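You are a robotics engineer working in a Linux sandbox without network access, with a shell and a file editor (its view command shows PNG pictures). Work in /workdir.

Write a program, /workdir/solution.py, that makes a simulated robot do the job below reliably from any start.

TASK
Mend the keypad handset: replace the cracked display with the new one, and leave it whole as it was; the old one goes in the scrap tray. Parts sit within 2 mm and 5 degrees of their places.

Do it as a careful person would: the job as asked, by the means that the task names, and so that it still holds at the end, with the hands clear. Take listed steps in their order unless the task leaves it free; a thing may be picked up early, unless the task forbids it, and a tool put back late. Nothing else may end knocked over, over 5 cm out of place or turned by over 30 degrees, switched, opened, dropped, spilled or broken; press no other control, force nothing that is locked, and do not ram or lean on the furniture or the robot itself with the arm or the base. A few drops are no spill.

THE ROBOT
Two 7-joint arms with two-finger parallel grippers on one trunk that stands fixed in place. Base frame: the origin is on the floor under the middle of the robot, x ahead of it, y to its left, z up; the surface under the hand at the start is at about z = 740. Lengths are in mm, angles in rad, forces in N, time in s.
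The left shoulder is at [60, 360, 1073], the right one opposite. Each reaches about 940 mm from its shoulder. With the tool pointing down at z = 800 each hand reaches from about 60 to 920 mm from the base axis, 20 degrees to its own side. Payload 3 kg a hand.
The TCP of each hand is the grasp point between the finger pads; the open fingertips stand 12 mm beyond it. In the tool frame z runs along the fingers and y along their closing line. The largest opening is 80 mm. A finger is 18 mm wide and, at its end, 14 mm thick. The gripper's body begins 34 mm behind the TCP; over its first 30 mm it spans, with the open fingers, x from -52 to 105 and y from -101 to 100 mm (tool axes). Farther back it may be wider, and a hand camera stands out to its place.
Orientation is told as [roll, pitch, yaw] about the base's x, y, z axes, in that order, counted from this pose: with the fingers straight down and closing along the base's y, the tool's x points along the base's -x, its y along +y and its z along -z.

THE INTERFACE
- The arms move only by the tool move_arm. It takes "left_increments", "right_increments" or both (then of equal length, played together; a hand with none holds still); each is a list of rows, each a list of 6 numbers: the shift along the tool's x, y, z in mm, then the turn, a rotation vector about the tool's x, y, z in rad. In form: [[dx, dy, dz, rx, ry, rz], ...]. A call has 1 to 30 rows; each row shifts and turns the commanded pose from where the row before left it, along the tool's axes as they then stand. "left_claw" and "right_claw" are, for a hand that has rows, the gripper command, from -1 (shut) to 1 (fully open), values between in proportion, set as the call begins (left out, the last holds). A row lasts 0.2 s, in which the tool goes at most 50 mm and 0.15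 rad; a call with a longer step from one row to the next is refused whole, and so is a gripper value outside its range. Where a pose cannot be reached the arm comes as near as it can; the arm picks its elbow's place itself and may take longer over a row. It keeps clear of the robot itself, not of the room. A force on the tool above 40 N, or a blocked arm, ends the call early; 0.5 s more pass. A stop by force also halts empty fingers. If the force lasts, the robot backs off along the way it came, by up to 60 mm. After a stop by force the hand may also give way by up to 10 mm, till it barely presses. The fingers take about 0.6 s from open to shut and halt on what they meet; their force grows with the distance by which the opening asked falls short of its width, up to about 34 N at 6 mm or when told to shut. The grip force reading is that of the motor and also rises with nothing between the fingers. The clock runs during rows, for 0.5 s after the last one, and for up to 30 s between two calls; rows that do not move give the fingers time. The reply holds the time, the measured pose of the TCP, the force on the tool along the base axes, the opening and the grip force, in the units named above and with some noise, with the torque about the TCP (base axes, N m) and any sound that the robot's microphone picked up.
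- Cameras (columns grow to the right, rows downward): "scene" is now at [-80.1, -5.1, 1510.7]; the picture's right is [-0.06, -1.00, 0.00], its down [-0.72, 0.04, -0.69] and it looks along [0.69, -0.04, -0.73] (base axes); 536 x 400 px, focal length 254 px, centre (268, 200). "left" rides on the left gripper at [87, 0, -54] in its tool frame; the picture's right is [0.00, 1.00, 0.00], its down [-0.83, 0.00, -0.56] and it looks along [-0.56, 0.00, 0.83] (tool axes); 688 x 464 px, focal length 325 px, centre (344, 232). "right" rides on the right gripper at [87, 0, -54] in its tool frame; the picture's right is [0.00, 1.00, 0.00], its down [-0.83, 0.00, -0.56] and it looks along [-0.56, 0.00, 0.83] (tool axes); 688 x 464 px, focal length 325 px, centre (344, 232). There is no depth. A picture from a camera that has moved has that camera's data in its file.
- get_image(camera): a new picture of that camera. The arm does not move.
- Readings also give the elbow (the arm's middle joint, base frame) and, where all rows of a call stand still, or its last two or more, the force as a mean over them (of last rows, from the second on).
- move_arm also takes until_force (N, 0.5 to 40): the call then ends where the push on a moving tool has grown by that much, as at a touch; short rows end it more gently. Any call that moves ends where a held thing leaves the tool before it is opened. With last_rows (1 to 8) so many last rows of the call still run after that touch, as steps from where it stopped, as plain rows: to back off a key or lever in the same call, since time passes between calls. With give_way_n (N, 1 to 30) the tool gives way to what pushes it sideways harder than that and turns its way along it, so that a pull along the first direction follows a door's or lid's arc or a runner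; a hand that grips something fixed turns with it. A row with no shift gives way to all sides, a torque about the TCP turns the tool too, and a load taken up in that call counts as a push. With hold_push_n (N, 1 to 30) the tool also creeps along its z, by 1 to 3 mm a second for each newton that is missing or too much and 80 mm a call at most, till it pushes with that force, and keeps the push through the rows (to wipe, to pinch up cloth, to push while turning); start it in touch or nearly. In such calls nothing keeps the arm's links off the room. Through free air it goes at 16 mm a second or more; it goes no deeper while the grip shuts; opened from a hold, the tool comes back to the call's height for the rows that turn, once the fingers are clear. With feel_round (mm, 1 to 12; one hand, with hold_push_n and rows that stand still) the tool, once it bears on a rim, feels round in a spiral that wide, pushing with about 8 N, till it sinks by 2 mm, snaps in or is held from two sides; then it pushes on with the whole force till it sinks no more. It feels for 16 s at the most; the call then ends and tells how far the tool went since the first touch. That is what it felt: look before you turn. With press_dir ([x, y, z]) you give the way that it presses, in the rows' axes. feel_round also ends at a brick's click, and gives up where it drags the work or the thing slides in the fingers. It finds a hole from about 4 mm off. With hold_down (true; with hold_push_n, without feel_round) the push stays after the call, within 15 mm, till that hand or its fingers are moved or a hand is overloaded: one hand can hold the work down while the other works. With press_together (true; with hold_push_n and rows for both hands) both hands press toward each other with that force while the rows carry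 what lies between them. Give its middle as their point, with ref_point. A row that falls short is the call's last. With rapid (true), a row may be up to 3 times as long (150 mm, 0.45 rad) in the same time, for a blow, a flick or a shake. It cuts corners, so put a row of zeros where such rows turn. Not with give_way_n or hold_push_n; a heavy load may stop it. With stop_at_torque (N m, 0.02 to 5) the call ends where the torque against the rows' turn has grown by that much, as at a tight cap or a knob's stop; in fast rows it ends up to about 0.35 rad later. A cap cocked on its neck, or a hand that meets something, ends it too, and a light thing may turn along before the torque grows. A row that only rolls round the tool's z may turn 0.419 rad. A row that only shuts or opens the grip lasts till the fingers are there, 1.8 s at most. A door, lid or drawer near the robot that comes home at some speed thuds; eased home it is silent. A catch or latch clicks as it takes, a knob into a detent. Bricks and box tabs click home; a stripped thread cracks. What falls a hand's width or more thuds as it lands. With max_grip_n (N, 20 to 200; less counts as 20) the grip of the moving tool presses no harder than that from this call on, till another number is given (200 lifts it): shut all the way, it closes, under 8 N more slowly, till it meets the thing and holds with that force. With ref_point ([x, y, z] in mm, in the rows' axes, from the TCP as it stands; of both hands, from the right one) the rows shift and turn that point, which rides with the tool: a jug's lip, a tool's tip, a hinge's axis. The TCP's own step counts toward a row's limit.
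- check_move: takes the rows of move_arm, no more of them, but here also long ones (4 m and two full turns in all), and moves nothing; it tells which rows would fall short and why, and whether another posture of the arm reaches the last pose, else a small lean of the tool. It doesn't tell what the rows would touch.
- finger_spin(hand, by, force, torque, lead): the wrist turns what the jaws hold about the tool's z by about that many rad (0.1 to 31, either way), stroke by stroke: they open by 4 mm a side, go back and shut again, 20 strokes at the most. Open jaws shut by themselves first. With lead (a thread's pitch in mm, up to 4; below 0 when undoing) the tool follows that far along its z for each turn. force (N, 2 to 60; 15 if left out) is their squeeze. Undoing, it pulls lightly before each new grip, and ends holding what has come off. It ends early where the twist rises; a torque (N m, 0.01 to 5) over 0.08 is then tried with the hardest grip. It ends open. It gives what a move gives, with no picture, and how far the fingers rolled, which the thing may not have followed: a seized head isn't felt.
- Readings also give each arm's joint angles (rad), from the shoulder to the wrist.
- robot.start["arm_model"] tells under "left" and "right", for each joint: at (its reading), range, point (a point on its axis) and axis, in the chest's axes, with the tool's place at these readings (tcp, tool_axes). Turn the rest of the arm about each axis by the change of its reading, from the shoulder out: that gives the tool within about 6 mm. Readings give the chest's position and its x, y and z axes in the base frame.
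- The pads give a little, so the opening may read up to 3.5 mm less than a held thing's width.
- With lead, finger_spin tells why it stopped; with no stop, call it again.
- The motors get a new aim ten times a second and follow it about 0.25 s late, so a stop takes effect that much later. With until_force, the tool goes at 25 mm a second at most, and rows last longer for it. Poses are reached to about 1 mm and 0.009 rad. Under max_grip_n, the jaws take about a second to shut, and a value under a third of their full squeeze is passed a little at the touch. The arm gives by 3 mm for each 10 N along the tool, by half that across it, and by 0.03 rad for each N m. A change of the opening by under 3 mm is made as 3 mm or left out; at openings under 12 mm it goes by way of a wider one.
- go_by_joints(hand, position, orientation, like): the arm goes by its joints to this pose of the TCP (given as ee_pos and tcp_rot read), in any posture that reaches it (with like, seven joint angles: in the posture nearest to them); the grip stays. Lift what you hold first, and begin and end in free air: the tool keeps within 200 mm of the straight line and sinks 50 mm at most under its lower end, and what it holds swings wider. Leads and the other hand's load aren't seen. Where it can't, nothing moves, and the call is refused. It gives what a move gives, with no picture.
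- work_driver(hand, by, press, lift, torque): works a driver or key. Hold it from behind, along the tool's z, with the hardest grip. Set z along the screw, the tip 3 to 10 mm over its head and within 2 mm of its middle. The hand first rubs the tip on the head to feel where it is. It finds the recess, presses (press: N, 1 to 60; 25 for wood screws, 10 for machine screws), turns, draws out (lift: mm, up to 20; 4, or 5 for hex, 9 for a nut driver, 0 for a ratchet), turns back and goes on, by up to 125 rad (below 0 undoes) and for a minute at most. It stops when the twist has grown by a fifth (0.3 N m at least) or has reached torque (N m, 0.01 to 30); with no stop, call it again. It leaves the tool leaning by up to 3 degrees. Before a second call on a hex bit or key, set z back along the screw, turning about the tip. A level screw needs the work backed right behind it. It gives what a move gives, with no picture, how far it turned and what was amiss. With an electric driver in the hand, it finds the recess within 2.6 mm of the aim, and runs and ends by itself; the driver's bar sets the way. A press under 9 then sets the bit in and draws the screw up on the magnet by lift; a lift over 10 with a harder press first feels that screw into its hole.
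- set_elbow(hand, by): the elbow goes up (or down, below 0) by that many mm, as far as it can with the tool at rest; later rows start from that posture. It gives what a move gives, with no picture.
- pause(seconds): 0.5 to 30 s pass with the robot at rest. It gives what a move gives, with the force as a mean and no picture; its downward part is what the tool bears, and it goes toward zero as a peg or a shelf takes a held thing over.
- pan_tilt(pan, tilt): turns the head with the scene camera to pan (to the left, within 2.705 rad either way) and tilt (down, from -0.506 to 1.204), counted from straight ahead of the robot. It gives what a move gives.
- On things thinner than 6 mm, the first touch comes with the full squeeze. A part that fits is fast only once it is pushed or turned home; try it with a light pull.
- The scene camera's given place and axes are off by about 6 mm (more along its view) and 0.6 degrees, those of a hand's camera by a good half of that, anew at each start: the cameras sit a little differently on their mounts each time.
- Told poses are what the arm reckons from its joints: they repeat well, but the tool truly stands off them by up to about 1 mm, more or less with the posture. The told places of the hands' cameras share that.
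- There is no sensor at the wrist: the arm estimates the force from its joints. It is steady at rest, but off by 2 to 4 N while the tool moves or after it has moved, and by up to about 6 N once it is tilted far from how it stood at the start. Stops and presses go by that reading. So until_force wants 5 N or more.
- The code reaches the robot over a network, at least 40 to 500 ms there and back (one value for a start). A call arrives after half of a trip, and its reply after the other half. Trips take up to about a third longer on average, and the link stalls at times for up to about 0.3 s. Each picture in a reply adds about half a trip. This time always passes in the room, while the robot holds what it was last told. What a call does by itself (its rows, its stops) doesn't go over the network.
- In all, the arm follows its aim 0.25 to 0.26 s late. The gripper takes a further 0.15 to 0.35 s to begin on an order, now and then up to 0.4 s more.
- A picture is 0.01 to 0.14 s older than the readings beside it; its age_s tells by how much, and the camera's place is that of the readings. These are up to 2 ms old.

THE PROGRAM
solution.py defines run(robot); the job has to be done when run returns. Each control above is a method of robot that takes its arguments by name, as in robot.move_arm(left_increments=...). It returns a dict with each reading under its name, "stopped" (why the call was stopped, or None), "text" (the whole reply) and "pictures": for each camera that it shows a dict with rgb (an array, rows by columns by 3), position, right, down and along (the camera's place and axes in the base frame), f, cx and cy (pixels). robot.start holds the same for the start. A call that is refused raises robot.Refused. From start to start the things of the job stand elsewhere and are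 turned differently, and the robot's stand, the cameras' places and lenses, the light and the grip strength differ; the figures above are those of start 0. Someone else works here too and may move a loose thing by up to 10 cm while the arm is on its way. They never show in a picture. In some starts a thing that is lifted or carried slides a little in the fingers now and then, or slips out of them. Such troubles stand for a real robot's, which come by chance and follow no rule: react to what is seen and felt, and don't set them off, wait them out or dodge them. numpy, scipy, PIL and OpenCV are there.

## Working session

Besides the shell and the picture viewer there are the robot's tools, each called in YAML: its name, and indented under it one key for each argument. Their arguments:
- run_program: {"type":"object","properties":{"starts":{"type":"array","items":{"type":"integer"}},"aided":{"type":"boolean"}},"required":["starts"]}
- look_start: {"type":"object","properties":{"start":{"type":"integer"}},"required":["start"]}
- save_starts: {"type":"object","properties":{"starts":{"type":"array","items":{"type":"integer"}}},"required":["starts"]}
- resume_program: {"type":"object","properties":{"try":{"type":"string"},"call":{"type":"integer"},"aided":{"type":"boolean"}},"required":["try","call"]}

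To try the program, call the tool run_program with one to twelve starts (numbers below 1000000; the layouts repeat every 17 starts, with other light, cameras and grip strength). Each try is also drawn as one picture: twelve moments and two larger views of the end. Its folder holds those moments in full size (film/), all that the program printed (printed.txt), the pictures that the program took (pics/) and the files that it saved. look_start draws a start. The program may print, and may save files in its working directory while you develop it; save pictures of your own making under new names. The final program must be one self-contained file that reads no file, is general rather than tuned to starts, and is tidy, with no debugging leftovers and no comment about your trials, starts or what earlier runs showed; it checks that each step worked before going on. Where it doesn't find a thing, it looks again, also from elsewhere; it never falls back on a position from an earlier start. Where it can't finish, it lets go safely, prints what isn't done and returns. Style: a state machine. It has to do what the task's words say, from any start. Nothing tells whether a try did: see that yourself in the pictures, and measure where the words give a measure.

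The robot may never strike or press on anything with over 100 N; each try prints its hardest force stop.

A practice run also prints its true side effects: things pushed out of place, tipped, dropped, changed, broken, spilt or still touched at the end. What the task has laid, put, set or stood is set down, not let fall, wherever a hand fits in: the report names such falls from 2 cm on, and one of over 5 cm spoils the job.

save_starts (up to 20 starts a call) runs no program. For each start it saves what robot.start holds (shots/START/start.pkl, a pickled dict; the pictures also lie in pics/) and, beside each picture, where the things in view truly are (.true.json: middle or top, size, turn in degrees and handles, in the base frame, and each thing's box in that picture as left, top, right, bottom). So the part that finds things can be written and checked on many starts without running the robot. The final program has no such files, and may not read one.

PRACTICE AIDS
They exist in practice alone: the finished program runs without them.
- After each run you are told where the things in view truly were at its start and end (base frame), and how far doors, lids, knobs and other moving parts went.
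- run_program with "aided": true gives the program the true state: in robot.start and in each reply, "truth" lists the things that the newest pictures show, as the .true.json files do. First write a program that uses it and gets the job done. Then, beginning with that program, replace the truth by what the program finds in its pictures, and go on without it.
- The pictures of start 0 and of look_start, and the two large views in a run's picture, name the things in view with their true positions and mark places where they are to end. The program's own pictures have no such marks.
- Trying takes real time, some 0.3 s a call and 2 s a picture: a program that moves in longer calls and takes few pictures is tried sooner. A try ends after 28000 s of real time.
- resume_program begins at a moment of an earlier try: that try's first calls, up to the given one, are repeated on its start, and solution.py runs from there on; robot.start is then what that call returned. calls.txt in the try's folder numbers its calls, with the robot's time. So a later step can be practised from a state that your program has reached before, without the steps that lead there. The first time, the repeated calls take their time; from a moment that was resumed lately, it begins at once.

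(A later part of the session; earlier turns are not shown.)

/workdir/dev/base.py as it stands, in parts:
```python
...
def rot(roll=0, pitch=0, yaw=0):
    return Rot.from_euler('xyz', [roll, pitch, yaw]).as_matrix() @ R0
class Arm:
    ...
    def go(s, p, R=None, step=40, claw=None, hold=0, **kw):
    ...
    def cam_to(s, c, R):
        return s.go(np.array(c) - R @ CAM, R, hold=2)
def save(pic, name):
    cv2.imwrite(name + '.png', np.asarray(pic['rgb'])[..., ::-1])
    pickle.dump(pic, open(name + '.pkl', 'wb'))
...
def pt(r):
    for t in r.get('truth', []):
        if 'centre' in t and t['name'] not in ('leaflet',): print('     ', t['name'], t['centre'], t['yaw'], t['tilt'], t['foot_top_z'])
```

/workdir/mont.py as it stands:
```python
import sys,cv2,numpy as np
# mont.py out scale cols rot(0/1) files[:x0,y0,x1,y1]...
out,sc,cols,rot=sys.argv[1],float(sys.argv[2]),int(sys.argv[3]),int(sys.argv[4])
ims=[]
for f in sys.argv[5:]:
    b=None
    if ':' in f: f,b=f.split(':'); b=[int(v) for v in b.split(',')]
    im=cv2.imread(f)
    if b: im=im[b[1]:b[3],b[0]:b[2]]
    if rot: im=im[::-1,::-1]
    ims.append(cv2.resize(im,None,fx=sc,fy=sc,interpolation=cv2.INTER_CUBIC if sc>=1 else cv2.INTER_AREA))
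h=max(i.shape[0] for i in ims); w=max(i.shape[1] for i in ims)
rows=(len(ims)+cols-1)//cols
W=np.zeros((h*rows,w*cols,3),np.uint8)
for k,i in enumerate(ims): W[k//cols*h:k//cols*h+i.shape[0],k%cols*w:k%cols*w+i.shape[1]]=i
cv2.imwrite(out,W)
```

run_program:
  starts: [0]
  aided: true

```text
start 0: the program ran to its end; ended at 29 s after 25 calls; force stops 0; side effects: kp cover is still touched; picture: runs/004_start0/film.png
truly, at the start (base frame, mm): new display middle [522.0, -187.0, 756.0], turned -56.0 degrees; keypad middle [638.0, -85.0, 776.0], turned -90.0 degrees; phone body middle [664.0, -85.0, 767.0], turned -90.0 degrees; display frame middle [664.0, -85.0, 772.0], turned -90.0 degrees; front cover middle [664.0, -85.0, 773.0], turned -90.0 degrees; cracked display middle [688.0, -85.0, 771.0], turned -90.0 degrees; scrap tray top [649.0, 185.0, 744.0], turned -90.0 degrees; red parts board middle [522.0, -187.0, 747.0], turned -56.0 degrees; scrap tray middle [649.0, 185.0, 753.0], turned -90.0 degrees; leaflet middle [912.0, -117.0, 873.0], turned -86.0 degrees
truly, at the end (base frame, mm): new display middle [522.0, -187.0, 756.0], turned -56.0 degrees; keypad middle [638.0, -85.0, 776.0], turned -90.0 degrees; phone body middle [664.0, -85.0, 767.0], turned -90.0 degrees; display frame middle [664.0, -85.0, 772.0], turned -90.0 degrees; front cover middle [663.0, -85.0, 840.0], turned -90.0 degrees; cracked display middle [688.0, -85.0, 771.0], turned -90.0 degrees; scrap tray top [649.0, 185.0, 744.0], turned -90.0 degrees; red parts board middle [522.0, -187.0, 747.0], turned -56.0 degrees; leaflet middle [912.0, -117.0, 873.0], turned -86.0 degrees; scrap tray middle [649.0, 185.0, 753.0], turned -90.0 degrees
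87.0, 756.0] -56.0 0 [754.0, 758.0]
      keypad [638.0, -85.0, 776.0] -90.0 0 [774.0, 778.0]
      phone body [664.0, -85.0, 767.0] -90.0 0 [762.0, 771.0]
      display frame [664.0, -85.0, 772.0] -90.0 0 [769.0, 775.0]
      front cover [664.0, -85.0, 786.0] -90.0 0 [782.0, 790.0]
      cracked display [688.0, -85.0, 771.0] -90.0 0 [769.0, 773.0]
      red parts board [522.0, -187.0, 747.0] -56.0 0 [740.0, 754.0]
      scrap tray [649.0, 185.0, 753.0] -90.0 0 [740.0, 766.0]
 t 23.7 cmd [664. -85. 800.] pos [664.0, -85.4, 800.1] [0.0, 0.0, 0.0] F [-0.1, 2.8, -0.1] T [-0.22, 0.08, -0.12] gap 47.3 33.8 stop None []
['head pan, tilt: [-0.061, 0.812]']
      new display [522.0, -187.0, 756.0] -56.0 0 [754.0, 758.0]
      keypad [638.0, -85.0, 776.0] -90.0 0 [774.0, 778.0]
      phone body [664.0, -85.0, 767.0] -90.0 0 [762.0, 771.0]
      display frame [664.0, -85.0, 772.0] -90.0 0 [769.0, 775.0]
      front cover [664.0, -85.0, 789.0] -90.0 0 [786.0, 793.0]
      cracked display [688.0, -85.0, 771.0] -90.0 0 [769.0, 773.0]
      red parts board [522.0, -187.0, 747.0] -56.0 0 [740.0, 754.0]
      scrap tray [649.0, 185.0, 753.0] -90.0 0 [740.0, 766.0]
 t 27.0 cmd [664. -85. 810.] pos [664.0, -85.2, 810.3] [0.0, 0.0, 0.0] F [0.2, 2.0, -2.1] T [-0.04, 0.03, -0.17] gap 47.3 33.2 stop None []
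['head pan, tilt: [-0.061, 0.812]']
      new display [522.0, -187.0, 756.0] -56.0 0 [754.0, 758.0]
      keypad [638.0, -85.0, 776.0] -90.0 0 [774.0, 778.0]
      phone body [664.0, -85.0, 767.0] -90.0 0 [762.0, 771.0]
      display frame [664.0, -85.0, 772.0] -90.0 0 [769.0, 775.0]
      front cover [663.0, -85.0, 800.0] -90.0 0 [796.0, 803.0]
      cracked display [688.0, -85.0, 771.0] -90.0 0 [769.0, 773.0]
      red parts board [522.0, -187.0, 747.0] -56.0 0 [740.0, 754.0]
      scrap tray [649.0, 185.0, 753.0] -90.0 0 [740.0, 766.0]
 t 28.5 cmd [664. -85. 850.] pos [663.8, -85.1, 850.3] [0.0, 0.0, 0.0] F [0.4, 1.8, -1.9] T [-0.07, 0.01, 0.06] gap 47.3 33.9 stop None []
      new display [522.0, -187.0, 756.0] -56.0 0 [754.0, 758.0]
      keypad [638.0, -85.0, 776.0] -90.0 0 [774.0, 778.0]
      phone body [664.0, -85.0, 767.0] -90.0 0 [762.0, 771.0]
      display frame [664.0, -85.0, 772.0] -90.0 0 [769.0, 775.0]
      front cover [663.0, -85.0, 840.0] -90.0 0 [836.0, 844.0]
      cracked display [688.0, -85.0, 771.0] -90.0 0 [769.0, 773.0]
      red parts board [522.0, -187.0, 747.0] -56.0 0 [740.0, 754.0]
      scrap tray [649.0, 185.0, 753.0] -90.0 0 [740.0, 766.0]
```

```bash
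cd /workdir; d=$(ls -d runs/* | tail -1); grep -v '^      [^fk]' $d/printed.txt | cut -c1-250 | head -60; python3 mont.py pics/a.png 1 2 1 $d/c[01]_r.png $d/c793_r.png $d/c800_r.png $d/c810_r.png $d/c2_r.png
```

```text
 t 2.0 cmd [ 450.  400. 1050.] pos [450.1, 400.0, 1050.1] [-0.003, -0.002, -0.002] F [0.9, -1.0, 0.7] T [0.05, 0.06, -0.07] gap 80.1 0.0 stop None []
 t 4.5 cmd [664. -85. 850.] pos [664.0, -84.8, 850.5] [0.0, 0.0, 0.0] F [-1.9, 2.7, -0.6] T [-0.21, -0.15, -0.01] gap 63.9 0.1 stop None []
 t 6.1 cmd [664. -85. 800.] pos [664.5, -85.5, 800.2] [0.0, 0.0, 0.0] F [-1.1, 1.5, 1.2] T [-0.12, -0.06, 0.08] gap 63.9 0.0 stop None []
 t 8.1 cmd [664. -85. 783.] pos [664.6, -85.2, 783.5] [0.0, 0.0, 0.0] F [-1.4, 1.7, 0.4] T [-0.09, -0.22, 0.18] gap 63.9 0.1 stop None []
      keypad [638.0, -85.0, 776.0] -90.0 0 [774.0, 778.0]
      front cover [664.0, -85.0, 773.0] -90.0 0 [769.0, 777.0]
 t 11.0 cmd [664. -85. 783.] pos [664.6, -85.3, 783.5] [0.0, 0.0, 0.0] F [-1.7, 1.4, 0.8] T [-0.08, -0.21, 0.19] gap 47.3 34.0 stop None []
      keypad [638.0, -85.0, 776.0] -90.0 0 [774.0, 778.0]
      front cover [664.0, -85.0, 773.0] -90.0 0 [769.0, 777.0]
 t 12.7 cmd [664. -85. 785.] pos [664.6, -85.3, 783.6] [0.0, 0.0, 0.0] F [-1.1, 1.9, -4.9] T [-0.08, -0.23, 0.2] gap 47.3 34.2 stop None []
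['head pan, tilt: [-0.061, 0.812]']
      keypad [638.0, -85.0, 776.0] -90.0 0 [774.0, 778.0]
      front cover [664.0, -85.0, 773.0] -90.0 0 [769.0, 777.0]
 t 14.5 cmd [664. -85. 787.] pos [664.3, -85.4, 787.4] [0.0, 0.0, 0.0] F [-1.6, 4.1, -1.2] T [-0.34, -0.19, 0.08] gap 47.3 34.0 stop None ['heard: pop']
['head pan, tilt: [-0.061, 0.812]', 'heard: pop']
      keypad [638.0, -85.0, 776.0] -90.0 0 [774.0, 778.0]
      front cover [664.0, -85.0, 777.0] -90.0 0 [773.0, 781.0]
 t 16.2 cmd [664. -85. 789.] pos [664.2, -85.3, 789.4] [0.0, 0.0, 0.0] F [0.1, 3.6, -1.6] T [-0.26, -0.01, -0.07] gap 47.3 34.0 stop None []
['head pan, tilt: [-0.061, 0.812]']
      keypad [638.0, -85.0, 776.0] -90.0 0 [774.0, 778.0]
      front cover [664.0, -85.0, 779.0] -90.0 0 [775.0, 783.0]
 t 17.9 cmd [664. -85. 791.] pos [664.4, -85.4, 791.4] [0.0, 0.0, 0.0] F [0.2, 3.0, -1.1] T [-0.14, 0.04, -0.08] gap 47.3 34.2 stop None []
['head pan, tilt: [-0.061, 0.812]']
      keypad [638.0, -85.0, 776.0] -90.0 0 [774.0, 778.0]
      front cover [664.0, -85.0, 781.0] -90.0 0 [777.0, 785.0]
 t 19.6 cmd [664. -85. 793.] pos [664.2, -85.3, 793.0] [0.0, 0.0, 0.0] F [-0.6, 2.9, -0.8] T [-0.17, -0.07, -0.05] gap 47.3 34.1 stop None []
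['head pan, tilt: [-0.061, 0.812]']
      keypad [638.0, -85.0, 776.0] -90.0 0 [774.0, 778.0]
      front cover [664.0, -85.0, 782.0] -90.0 0 [778.0, 786.0]
 t 21.6 cmd [664. -85. 796.] pos [664.0, -85.4, 796.4] [0.0, 0.0, 0.0] F [0.0, 1.9, -2.0] T [-0.04, 0.11, -0.13] gap 47.3 33.2 stop None []
['head pan, tilt: [-0.061, 0.812]']
      keypad [638.0, -85.0, 776.0] -90.0 0 [774.0, 778.0]
      front cover [664.0, -85.0, 786.0] -90.0 0 [782.0, 790.0]
 t 23.7 cmd [664. -85. 800.] pos [664.0, -85.4, 800.1] [0.0, 0.0, 0.0] F [-0.1, 2.8, -0.1] T [-0.22, 0.08, -0.12] gap 47.3 33.8 stop None []
['head pan, tilt: [-0.061, 0.812]']
      keypad [638.0, -85.0, 776.0] -90.0 0 [774.0, 778.0]
      front cover [664.0, -85.0, 789.0] -90.0 0 [786.0, 793.0]
 t 27.0 cmd [664. -85. 810.] pos [664.0, -85.2, 810.3] [0.0, 0.0, 0.0] F [0.2, 2.0, -2.1] T [-0.04, 0.03, -0.17] gap 47.3 33.2 stop None []
['head pan, tilt: [-0.061, 0.812]']
      keypad [638.0, -85.0, 776.0] -90.0 0 [774.0, 778.0]
      front cover [663.0, -85.0, 800.0] -90.0 0 [796.0, 803.0]
 t 28.5 cmd [664. -85. 850.] pos [663.8, -85.1, 850.3] [0.0, 0.0, 0.0] F [0.4, 1.8, -1.9] T [-0.07, 0.01, 0.06] gap 47.3 33.9 stop None []
      keypad [638.0, -85.0, 776.0] -90.0 0 [774.0, 778.0]
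      front cover [663.0, -85.0, 840.0] -90.0 0 [836.0, 844.0]
```

View /workdir/pics/a.png

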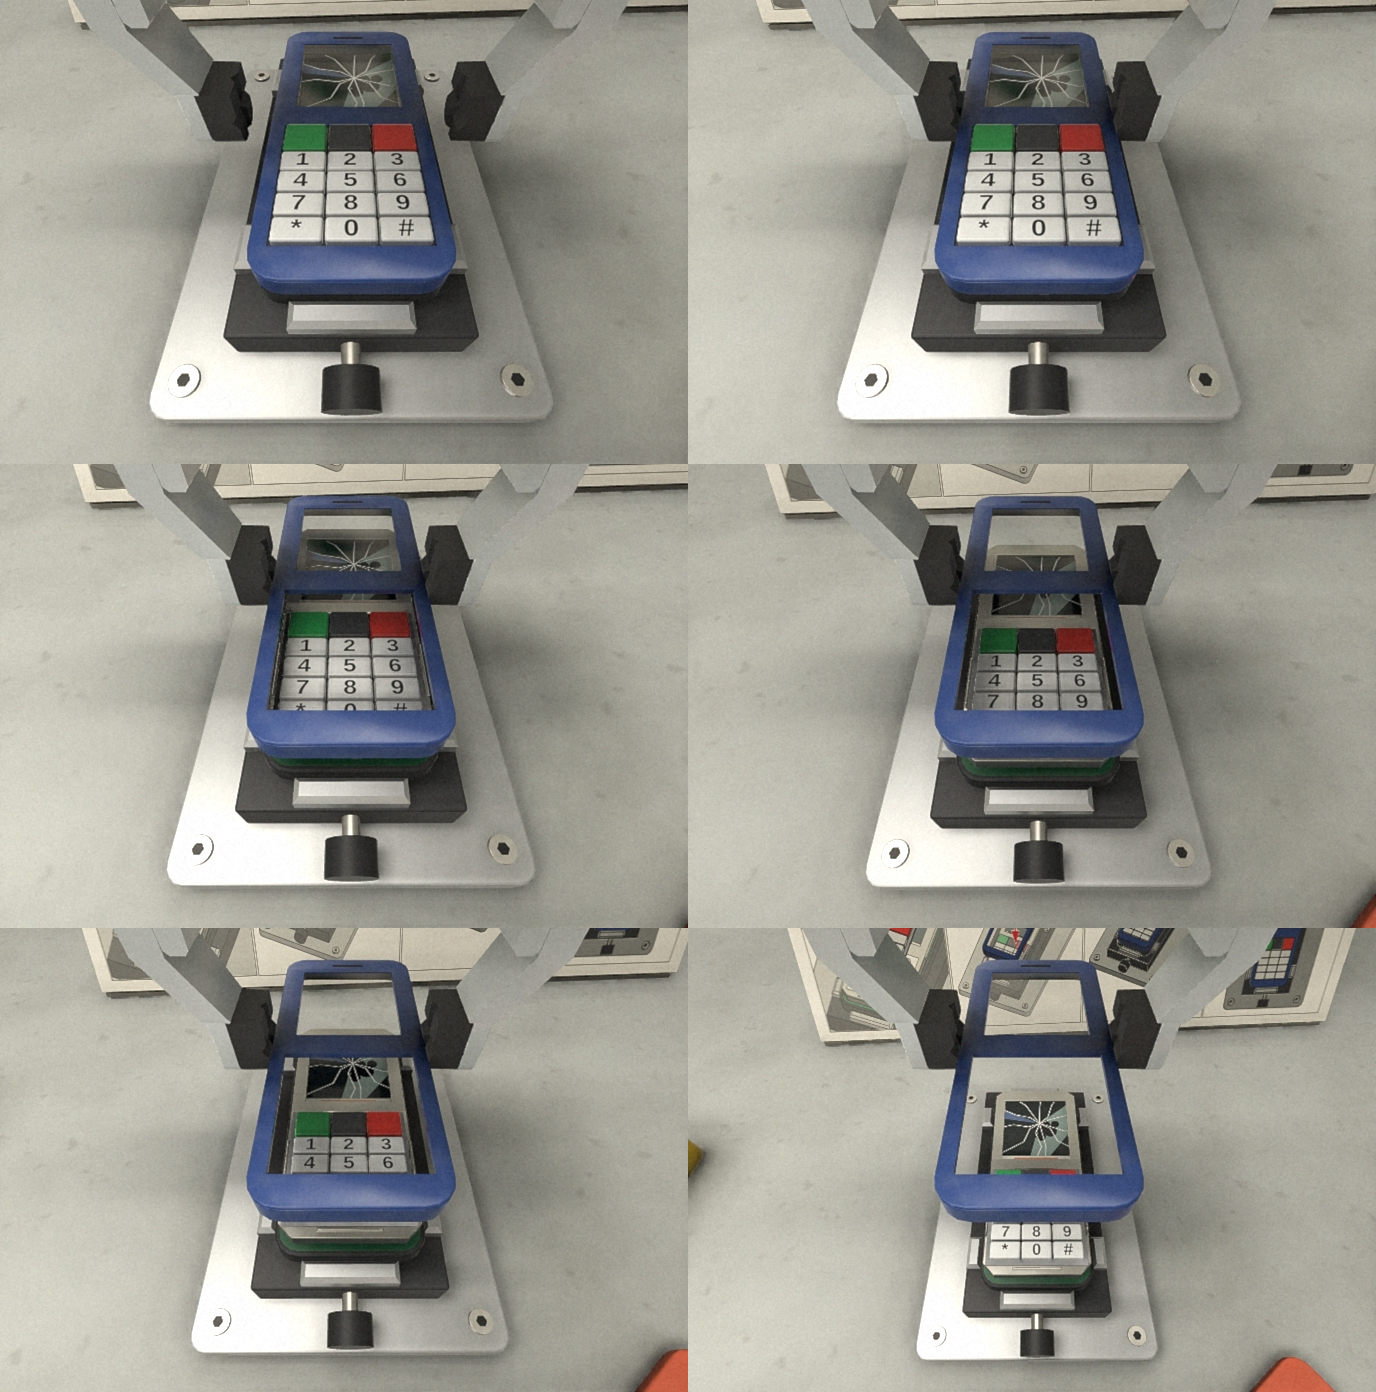

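```bash
cd /workdir; cat > dev/e4.py <<'E'
def run(robot):
    sh={'last':robot.start}
    L,Rr=Arm(robot,'left',sh),Arm(robot,'right',sh)
    def shot(name,cams=('right',)):
        for c in cams:
            r=robot.get_image(camera=c)
            save(r['pictures'][c],name+'_'+c[0])
        pt(r)
    def views(n):
        Rr.cam_to([640,-85,860],rot(0,0.3,0)); shot(n+'top')
        Rr.go([664,-85,840],rot())
        Rr.cam_to([664,-180,830],rot(0,-0.2,1.57)); shot(n+'side')
        Rr.go([664,-85,840],rot())
    def claw(w): return w/40-1
    def lift(x,y,z):
        for dz in (2,4,6,10): Rr.go([x,y,z+dz],step=1,hold=2)
        Rr.go([x,y,830],hold=2)
    def put(x,y,z,w):
        Rr.go([x,y,830]); Rr.go([x,y,z+5],hold=2)
        Rr.go([x,y,z-5],step=1,until_force=5)
        Rr.go(Rr.p,claw=claw(w),hold=6)
        Rr.go([x,y,800],hold=2)
    L.go([450,400,1050])
    Rr.go([664,-85,850],hold=3,claw=0.6)
    Rr.go([664,-85,800],hold=3)
    Rr.go([664,-85,783],step=5,hold=3)
    r=Rr.go([664,-85,783],claw=-1,hold=8)
    lift(664,-85,783)
    put(664,30,754,64); shot('p1')
    Rr.go([664,30,840],claw=1)
    views('a')
    Rr.go([638,-85,800],claw=claw(56),hold=3)
    Rr.go([638,-85,786.8],step=4,hold=3); shot('k0')
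    Rr.go([638,-85,786.8],claw=-1,hold=8,max_grip_n=20); shot('k1')
    lift(638,-85,787); shot('k2')
    put(520,-60,753,56); shot('p2')
    Rr.go([520,-60,840],claw=1)
    views('b')
    Rr.go([664,-85,800],claw=claw(58),hold=3)
    Rr.go([664,-85,783.3],step=4,hold=3); shot('f0')
    Rr.go([664,-85,783.3],claw=-1,hold=8,max_grip_n=200); shot('f1')
    lift(664,-85,783.3); shot('f2')
    put(664,-200,754,58); shot('p3')
    Rr.go([664,-200,840],claw=1)
    views('c')
    Rr.go([688,-85,800],claw=claw(50),hold=3)
    Rr.go([688,-85,782],step=4,hold=3); shot('d0')
    Rr.go([688,-85,782],claw=-1,hold=8); shot('d1')
    lift(688,-85,782); shot('d2')
    put(649,185,757,50); shot('p4')
    Rr.go([649,185,840],claw=1)
    views('d')
E
cat dev/base.py dev/e4.py > solution.py
```

```text
(no output)
```

run_program:
  starts: [0]
  aided: true

```text
start 0: the program ran to its end; ended at 146 s after 95 calls; force stops 0; side effects: none; picture: runs/005_start0/film.png
truly, at the start (base frame, mm): new display middle [522.0, -187.0, 756.0], turned -56.0 degrees; keypad middle [638.0, -85.0, 776.0], turned -90.0 degrees; phone body middle [664.0, -85.0, 767.0], turned -90.0 degrees; display frame middle [664.0, -85.0, 772.0], turned -90.0 degrees; front cover middle [664.0, -85.0, 773.0], turned -90.0 degrees; cracked display middle [688.0, -85.0, 771.0], turned -90.0 degrees; scrap tray top [649.0, 185.0, 744.0], turned -90.0 degrees; red parts board middle [522.0, -187.0, 747.0], turned -56.0 degrees; scrap tray middle [649.0, 185.0, 753.0], turned -90.0 degrees; leaflet middle [912.0, -117.0, 873.0], turned -86.0 degrees
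truly, at the end (base frame, mm): new display middle [522.0, -187.0, 756.0], turned -56.0 degrees; keypad middle [520.0, -59.0, 742.0], turned -90.0 degrees; phone body middle [664.0, -85.0, 767.0], turned -90.0 degrees; display frame middle [664.0, -200.0, 743.0], turned -90.0 degrees; front cover middle [664.0, 30.0, 744.0], turned -90.0 degrees; cracked display middle [647.0, 184.0, 746.0], turned -90.0 degrees; scrap tray top [649.0, 185.0, 744.0], turned -90.0 degrees; red parts board middle [522.0, -187.0, 747.0], turned -56.0 degrees; leaflet middle [912.0, -117.0, 873.0], turned -86.0 degrees; scrap tray middle [649.0, 185.0, 753.0], turned -90.0 degrees
 [0.003, -0.002, 0.002] F [0.8, 3.0, 0.6] T [-0.07, -0.01, -0.01] gap 49.8 0.0 stop None []
 t 134.0 cmd [649. 185. 800.] pos [649.6, 186.3, 799.7] [0.002, 0.0, 0.002] F [-0.5, 0.1, -2.1] T [0.18, 0.02, -0.02] gap 49.8 0.0 stop None []
      new display [522.0, -187.0, 756.0] -56.0 0 [754.0, 758.0]
      keypad [520.0, -59.0, 742.0] -90.0 0 [740.0, 744.0]
      phone body [664.0, -85.0, 767.0] -90.0 0 [762.0, 771.0]
      display frame [664.0, -200.0, 743.0] -90.0 0 [740.0, 746.0]
      front cover [664.0, 30.0, 744.0] -90.0 0 [740.0, 748.0]
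      cracked display [647.0, 184.0, 746.0] -90.0 0 [744.0, 748.0]
      scrap tray [649.0, 185.0, 753.0] -90.0 0 [740.0, 766.0]
      red parts board [522.0, -187.0, 747.0] -56.0 0 [740.0, 754.0]
 t 135.4 cmd [649. 185. 840.] pos [649.1, 186.3, 839.7] [0.003, 0.0, 0.002] F [-0.2, 1.3, -3.1] T [0.08, 0.01, 0.05] gap 79.7 0.0 stop None []
 t 138.0 cmd [707.2 -85.  782.7] pos [706.6, -84.1, 782.8] [-0.002, 0.299, -0.005] F [0.5, 2.6, -0.3] T [-0.15, 0.11, 0.05] gap 79.7 0.0 stop None []
      new display [522.0, -187.0, 756.0] -56.0 0 [754.0, 758.0]
      keypad [520.0, -59.0, 742.0] -90.0 0 [740.0, 744.0]
      phone body [664.0, -85.0, 767.0] -90.0 0 [762.0, 771.0]
      display frame [664.0, -200.0, 743.0] -90.0 0 [740.0, 746.0]
      front cover [664.0, 30.0, 744.0] -90.0 0 [740.0, 748.0]
      cracked display [647.0, 184.0, 746.0] -90.0 0 [744.0, 748.0]
      red parts board [522.0, -187.0, 747.0] -56.0 0 [740.0, 754.0]
      scrap tray [649.0, 185.0, 753.0] -90.0 0 [740.0, 766.0]
 t 139.4 cmd [664. -85. 840.] pos [662.9, -83.9, 840.6] [0.002, -0.005, 0.0] F [0.3, 1.8, -0.4] T [0.05, 0.02, -0.08] gap 79.7 0.0 stop None []
 t 143.0 cmd [664.1 -84.  794.4] pos [663.8, -83.3, 794.3] [-0.004, -0.198, 1.568] F [-0.3, 1.5, -1.4] T [-0.08, -0.02, 0.12] gap 79.7 0.1 stop None []
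      new display [522.0, -187.0, 756.0] -56.0 0 [754.0, 758.0]
      keypad [520.0, -59.0, 742.0] -90.0 0 [740.0, 744.0]
      phone body [664.0, -85.0, 767.0] -90.0 0 [762.0, 771.0]
      display frame [664.0, -200.0, 743.0] -90.0 0 [740.0, 746.0]
      front cover [664.0, 30.0, 744.0] -90.0 0 [740.0, 748.0]
      cracked display [647.0, 184.0, 746.0] -90.0 0 [744.0, 748.0]
      red parts board [522.0, -187.0, 747.0] -56.0 0 [740.0, 754.0]
      scrap tray [649.0, 185.0, 753.0] -90.0 0 [740.0, 766.0]
 t 146.3 cmd [664. -85. 840.] pos [663.0, -84.8, 840.6] [0.0, -0.002, -0.009] F [-1.2, 1.8, -0.8] T [-0.06, -0.02, -0.17] gap 79.7 0.1 stop None []
```

```bash
cd /workdir; d=$(ls -d runs/* | tail -1); grep -v '^      ' $d/printed.txt | sed 's/T \[[^]]*\]//' | cut -c1-190 | sed -n 5,200p; python3 mont.py pics/a.png 1.3 2 1 $d/[ab]top_r.png $d/[ab]side_r.png;  python3 mont.py pics/b.png 1.3 2 1 $d/[cd]top_r.png $d/[cd]side_r.png
```

```text
 t 10.9 cmd [664. -85. 783.] pos [664.5, -85.7, 783.6] [-0.002, 0.0, 0.0] F [-1.5, 2.2, 0.3]  gap 47.3 33.9 stop None []
 t 12.2 cmd [664. -85. 785.] pos [664.5, -85.7, 783.6] [-0.002, 0.0, 0.0] F [-0.5, 2.8, -4.7]  gap 47.3 33.9 stop None []
 t 13.6 cmd [664. -85. 787.] pos [663.9, -85.3, 787.3] [-0.002, 0.0, 0.0] F [-1.4, 2.6, -1.1]  gap 47.3 33.8 stop None ['heard: pop']
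 t 15.0 cmd [664. -85. 789.] pos [663.9, -85.3, 789.6] [-0.002, 0.0, 0.0] F [-1.2, 2.1, -1.3]  gap 47.3 34.0 stop None []
 t 16.8 cmd [664. -85. 793.] pos [663.9, -85.2, 793.0] [-0.002, 0.0, 0.0] F [-1.2, 1.0, -2.7]  gap 47.3 33.7 stop None []
 t 17.9 cmd [664. -85. 830.] pos [664.2, -85.3, 830.7] [-0.002, 0.0, 0.0] F [1.2, 2.4, -1.4]  gap 47.3 34.2 stop None []
 t 19.1 cmd [664.  30. 830.] pos [664.2, 29.2, 830.5] [-0.003, 0.0, 0.0] F [-1.2, 2.1, 0.1]  gap 47.3 33.6 stop None []
 t 20.5 cmd [664.  30. 759.] pos [664.3, 29.7, 758.9] [-0.002, 0.0, 0.0] F [0.5, 2.5, -0.7]  gap 47.3 33.8 stop None []
 t 22.8 cmd [664.1  29.8 754.8] pos [664.1, 29.8, 754.8] [-0.002, 0.0, 0.0] F [0.0, 3.5, 0.6]  gap 47.3 34.6 stop stopped in row 8 (right hand): the force on the tool changed by as much as w
 t 25.1 cmd [664.1  29.8 754.8] pos [664.1, 29.8, 754.8] [-0.002, 0.0, 0.0] F [0.0, 3.5, 0.4]  gap 64.3 0.1 stop None []
 t 26.5 cmd [664.  30. 800.] pos [664.1, 30.0, 799.9] [-0.002, 0.0, 0.0] F [0.2, 2.7, -1.5]  gap 64.3 0.0 stop None []
 t 27.9 cmd [664.  30. 840.] pos [664.3, 30.1, 839.3] [-0.002, 0.0, 0.0] F [-1.2, 2.3, -0.8]  gap 80.1 0.0 stop None []
 t 29.7 cmd [707.2 -85.  782.7] pos [707.6, -85.3, 782.3] [0.004, 0.3, -0.002] F [-1.6, 3.0, -0.6]  gap 80.1 0.1 stop None []
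 t 31.1 cmd [664. -85. 840.] pos [664.0, -85.2, 839.6] [0.0, 0.0, -0.005] F [-2.1, 1.9, -0.7]  gap 80.1 0.1 stop None []
 t 34.7 cmd [664.1 -84.  794.4] pos [664.5, -84.1, 794.1] [0.002, -0.199, 1.566] F [-0.3, 2.3, 0.5]  gap 80.1 0.0 stop None []
 t 38.0 cmd [664. -85. 840.] pos [664.6, -85.2, 839.8] [0.004, 0.003, -0.005] F [-0.5, 1.1, 0.8]  gap 80.1 0.1 stop None []
 t 39.6 cmd [638. -85. 800.] pos [637.9, -84.9, 799.5] [0.004, 0.003, -0.003] F [-1.0, 2.9, 0.3]  gap 55.9 0.1 stop None []
 t 41.6 cmd [638.  -85.  786.8] pos [638.4, -85.3, 786.2] [0.004, 0.003, -0.003] F [-1.4, 2.2, 0.3]  gap 55.9 0.2 stop None []
 t 44.7 cmd [638.  -85.  786.8] pos [638.5, -85.5, 786.4] [0.004, 0.003, -0.005] F [-1.7, 2.5, 0.9]  gap 43.0 19.6 stop None ['heard: pop']
 t 46.9 cmd [638. -85. 789.] pos [637.8, -84.7, 788.8] [0.005, 0.002, -0.005] F [-0.2, 1.8, -0.1]  gap 37.1 17.4 stop None ['heard: snap']
 t 48.3 cmd [638. -85. 791.] pos [637.7, -84.9, 790.2] [0.005, 0.002, -0.005] F [0.3, 2.4, 0.6]  gap 37.1 18.3 stop None []
 t 49.7 cmd [638. -85. 793.] pos [637.8, -84.8, 792.1] [0.005, 0.002, -0.005] F [-0.2, 2.0, -0.6]  gap 37.1 18.1 stop None []
 t 51.4 cmd [638. -85. 797.] pos [638.1, -84.8, 796.7] [0.005, 0.002, -0.005] F [-1.4, 2.7, -1.7]  gap 37.1 18.3 stop None []
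 t 52.6 cmd [638. -85. 830.] pos [637.9, -85.2, 829.3] [0.005, 0.002, -0.005] F [-0.9, 2.6, -1.3]  gap 37.1 17.6 stop None []
 t 54.1 cmd [520. -60. 830.] pos [520.0, -60.0, 829.9] [0.003, 0.0, -0.005] F [0.7, 2.0, -1.2]  gap 37.1 17.7 stop None []
 t 55.5 cmd [520. -60. 758.] pos [520.0, -60.2, 757.5] [0.001, -0.002, 0.002] F [-0.2, 1.9, -0.3]  gap 37.1 17.8 stop None []
 t 57.5 cmd [520.1 -59.8 753.9] pos [520.1, -59.8, 753.9] [0.001, 0.0, 0.002] F [-1.2, 1.7, -0.2]  gap 37.1 18.4 stop stopped in row 7 (right hand): the force on the tool changed by as much 
 t 59.8 cmd [520.1 -59.8 753.9] pos [520.1, -59.7, 753.9] [0.001, 0.0, 0.002] F [-0.9, 1.8, -0.5]  gap 56.1 0.0 stop None []
 t 61.3 cmd [520. -60. 800.] pos [519.7, -60.6, 800.2] [0.001, 0.0, 0.0] F [0.1, 2.4, -1.3]  gap 56.1 0.0 stop None []
 t 62.7 cmd [520. -60. 840.] pos [520.1, -60.3, 840.1] [0.001, 0.0, 0.0] F [-0.5, 1.7, -1.7]  gap 80.1 0.1 stop None []
 t 64.7 cmd [707.2 -85.  782.7] pos [707.2, -85.8, 782.8] [0.002, 0.298, 0.002] F [-0.1, 3.2, -0.9]  gap 80.1 0.1 stop None []
 t 66.3 cmd [664. -85. 840.] pos [663.7, -85.6, 840.2] [0.004, 0.0, -0.003] F [-1.0, 1.2, 0.2]  gap 80.1 0.0 stop None []
 t 69.9 cmd [664.1 -84.  794.4] pos [663.8, -85.2, 794.5] [0.002, -0.197, 1.564] F [-1.8, 2.5, 0.2]  gap 80.1 0.1 stop None []
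 t 73.2 cmd [664. -85. 840.] pos [663.9, -86.4, 839.8] [0.0, 0.002, -0.005] F [-0.1, 2.4, -2.2]  gap 80.1 0.1 stop None []
 t 74.6 cmd [664. -85. 800.] pos [663.7, -85.2, 799.5] [-0.002, 0.002, -0.005] F [0.8, 1.8, -1.3]  gap 58.0 0.1 stop None []
 t 76.8 cmd [664.  -85.  783.3] pos [663.7, -85.4, 783.8] [-0.002, 0.002, -0.005] F [-1.2, 3.8, -0.8]  gap 58.0 0.1 stop None []
 t 79.7 cmd [664.  -85.  783.3] pos [663.7, -86.0, 783.7] [0.0, 0.002, -0.005] F [-2.0, 5.2, -0.5]  gap 43.4 34.2 stop None []
 t 81.2 cmd [664.  -85.  785.3] pos [663.7, -86.0, 783.7] [0.002, 0.002, -0.005] F [-1.3, 5.6, -5.4]  gap 43.4 34.3 stop None []
 t 82.5 cmd [664.  -85.  787.3] pos [664.0, -86.0, 788.2] [0.005, 0.0, -0.005] F [-0.8, 3.2, -0.1]  gap 43.4 33.9 stop None ['heard: pop']
 t 83.9 cmd [664.  -85.  789.3] pos [663.6, -85.8, 789.3] [0.005, 0.002, -0.005] F [-1.6, 3.2, -0.6]  gap 43.4 34.3 stop None []
 t 85.7 cmd [664.  -85.  793.3] pos [663.9, -86.0, 793.4] [0.005, 0.002, -0.005] F [-1.7, 1.9, -1.4]  gap 43.4 34.2 stop None []
 t 86.9 cmd [664. -85. 830.] pos [664.0, -86.0, 830.4] [0.005, 0.002, -0.005] F [-2.9, 2.9, -1.4]  gap 43.4 33.8 stop None []
 t 88.9 cmd [ 664. -200.  830.] pos [663.9, -199.6, 830.0] [0.002, 0.0, -0.002] F [0.6, 3.3, -0.8]  gap 43.4 33.7 stop None []
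 t 91.1 cmd [ 664. -200.  759.] pos [663.5, -200.4, 759.0] [0.002, 0.0, -0.002] F [-0.7, 2.9, -1.1]  gap 43.4 34.2 stop None []
 t 93.1 cmd [ 663.8 -200.7  754.9] pos [663.8, -200.7, 754.9] [0.002, 0.0, -0.002] F [1.4, 0.0, -0.2]  gap 43.4 34.4 stop stopped in row 7 (right hand): the force on the tool changed by as m
 t 95.5 cmd [ 663.8 -200.7  754.9] pos [663.8, -200.6, 754.9] [0.002, 0.0, -0.002] F [1.4, 0.0, -0.4]  gap 58.5 0.2 stop None []
 t 96.9 cmd [ 664. -200.  800.] pos [663.3, -200.0, 799.3] [0.002, 0.0, -0.002] F [-0.5, 2.0, -0.7]  gap 58.5 0.0 stop None []
 t 98.3 cmd [ 664. -200.  840.] pos [663.6, -200.1, 840.0] [0.002, 0.0, -0.002] F [0.7, 3.4, -0.7]  gap 80.1 0.0 stop None []
 t 100.1 cmd [707.2 -85.  782.7] pos [707.1, -84.7, 781.9] [-0.003, 0.304, -0.004] F [-1.3, 1.0, -0.9]  gap 80.1 0.1 stop None []
 t 101.5 cmd [664. -85. 840.] pos [663.7, -84.5, 839.5] [-0.002, 0.0, 0.0] F [-1.5, 2.3, -0.1]  gap 80.1 0.1 stop None []
 t 105.1 cmd [664.1 -84.  794.4] pos [663.7, -83.7, 793.4] [-0.002, -0.202, 1.569] F [-0.3, 1.3, -0.2]  gap 80.1 0.0 stop None []
 t 108.4 cmd [664. -85. 840.] pos [664.0, -84.9, 839.0] [-0.002, 0.003, -0.002] F [0.5, 2.8, -0.9]  gap 80.1 0.1 stop None []
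 t 110.1 cmd [688. -85. 800.] pos [687.9, -85.4, 799.5] [-0.002, 0.002, 0.002] F [0.6, 1.2, -1.3]  gap 50.0 0.1 stop None []
 t 112.3 cmd [688. -85. 782.] pos [687.7, -84.8, 781.7] [-0.002, 0.002, 0.002] F [1.1, 3.4, 0.0]  gap 50.0 0.1 stop None []
 t 115.2 cmd [688. -85. 782.] pos [687.7, -85.0, 781.8] [-0.002, 0.002, 0.002] F [1.2, 2.3, 0.1]  gap 36.7 34.0 stop None []
 t 116.7 cmd [688. -85. 784.] pos [688.1, -85.3, 783.5] [-0.002, 0.002, 0.002] F [0.1, 3.3, -0.2]  gap 36.7 33.6 stop None []
 t 118.1 cmd [688. -85. 786.] pos [687.9, -85.2, 785.8] [-0.002, 0.002, 0.002] F [-0.6, 2.3, -0.1]  gap 36.7 33.9 stop None []
 t 119.5 cmd [688. -85. 788.] pos [688.1, -85.3, 788.1] [-0.002, 0.002, 0.002] F [-1.5, 1.6, -0.2]  gap 36.7 33.9 stop None []
 t 121.2 cmd [688. -85. 792.] pos [687.7, -84.6, 791.6] [-0.002, 0.002, 0.002] F [-0.9, 2.0, 0.4]  gap 36.7 33.8 stop None []
 t 122.4 cmd [688. -85. 830.] pos [687.7, -84.7, 829.9] [-0.002, 0.002, 0.002] F [-0.7, 2.7, -2.3]  gap 36.7 34.3 stop None []
 t 124.8 cmd [649. 185. 830.] pos [648.5, 185.8, 829.6] [-0.002, 0.002, 0.002] F [-0.6, 1.3, 0.1]  gap 36.7 33.9 stop None []
 t 127.5 cmd [649. 185. 762.] pos [647.3, 183.6, 762.0] [0.003, -0.002, 0.002] F [-2.7, 2.3, -2.4]  gap 36.7 34.0 stop None []
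 t 130.1 cmd [647.  182.3 756.8] pos [647.0, 182.3, 756.8] [0.003, 0.0, 0.002] F [0.5, 3.2, 0.1]  gap 36.7 34.3 stop stopped in row 10 (right hand): the force on the tool changed by as much 
 t 132.6 cmd [647.  182.3 756.8] pos [646.6, 183.2, 756.8] [0.003, -0.002, 0.002] F [0.8, 3.0, 0.6]  gap 49.8 0.0 stop None []
 t 134.0 cmd [649. 185. 800.] pos [649.6, 186.3, 799.7] [0.002, 0.0, 0.002] F [-0.5, 0.1, -2.1]  gap 49.8 0.0 stop None []
 t 135.4 cmd [649. 185. 840.] pos [649.1, 186.3, 839.7] [0.003, 0.0, 0.002] F [-0.2, 1.3, -3.1]  gap 79.7 0.0 stop None []
 t 138.0 cmd [707.2 -85.  782.7] pos [706.6, -84.1, 782.8] [-0.002, 0.299, -0.005] F [0.5, 2.6, -0.3]  gap 79.7 0.0 stop None []
 t 139.4 cmd [664. -85. 840.] pos [662.9, -83.9, 840.6] [0.002, -0.005, 0.0] F [0.3, 1.8, -0.4]  gap 79.7 0.0 stop None []
 t 143.0 cmd [664.1 -84.  794.4] pos [663.8, -83.3, 794.3] [-0.004, -0.198, 1.568] F [-0.3, 1.5, -1.4]  gap 79.7 0.1 stop None []
 t 146.3 cmd [664. -85. 840.] pos [663.0, -84.8, 840.6] [0.0, -0.002, -0.009] F [-1.2, 1.8, -0.8]  gap 79.7 0.1 stop None []
```

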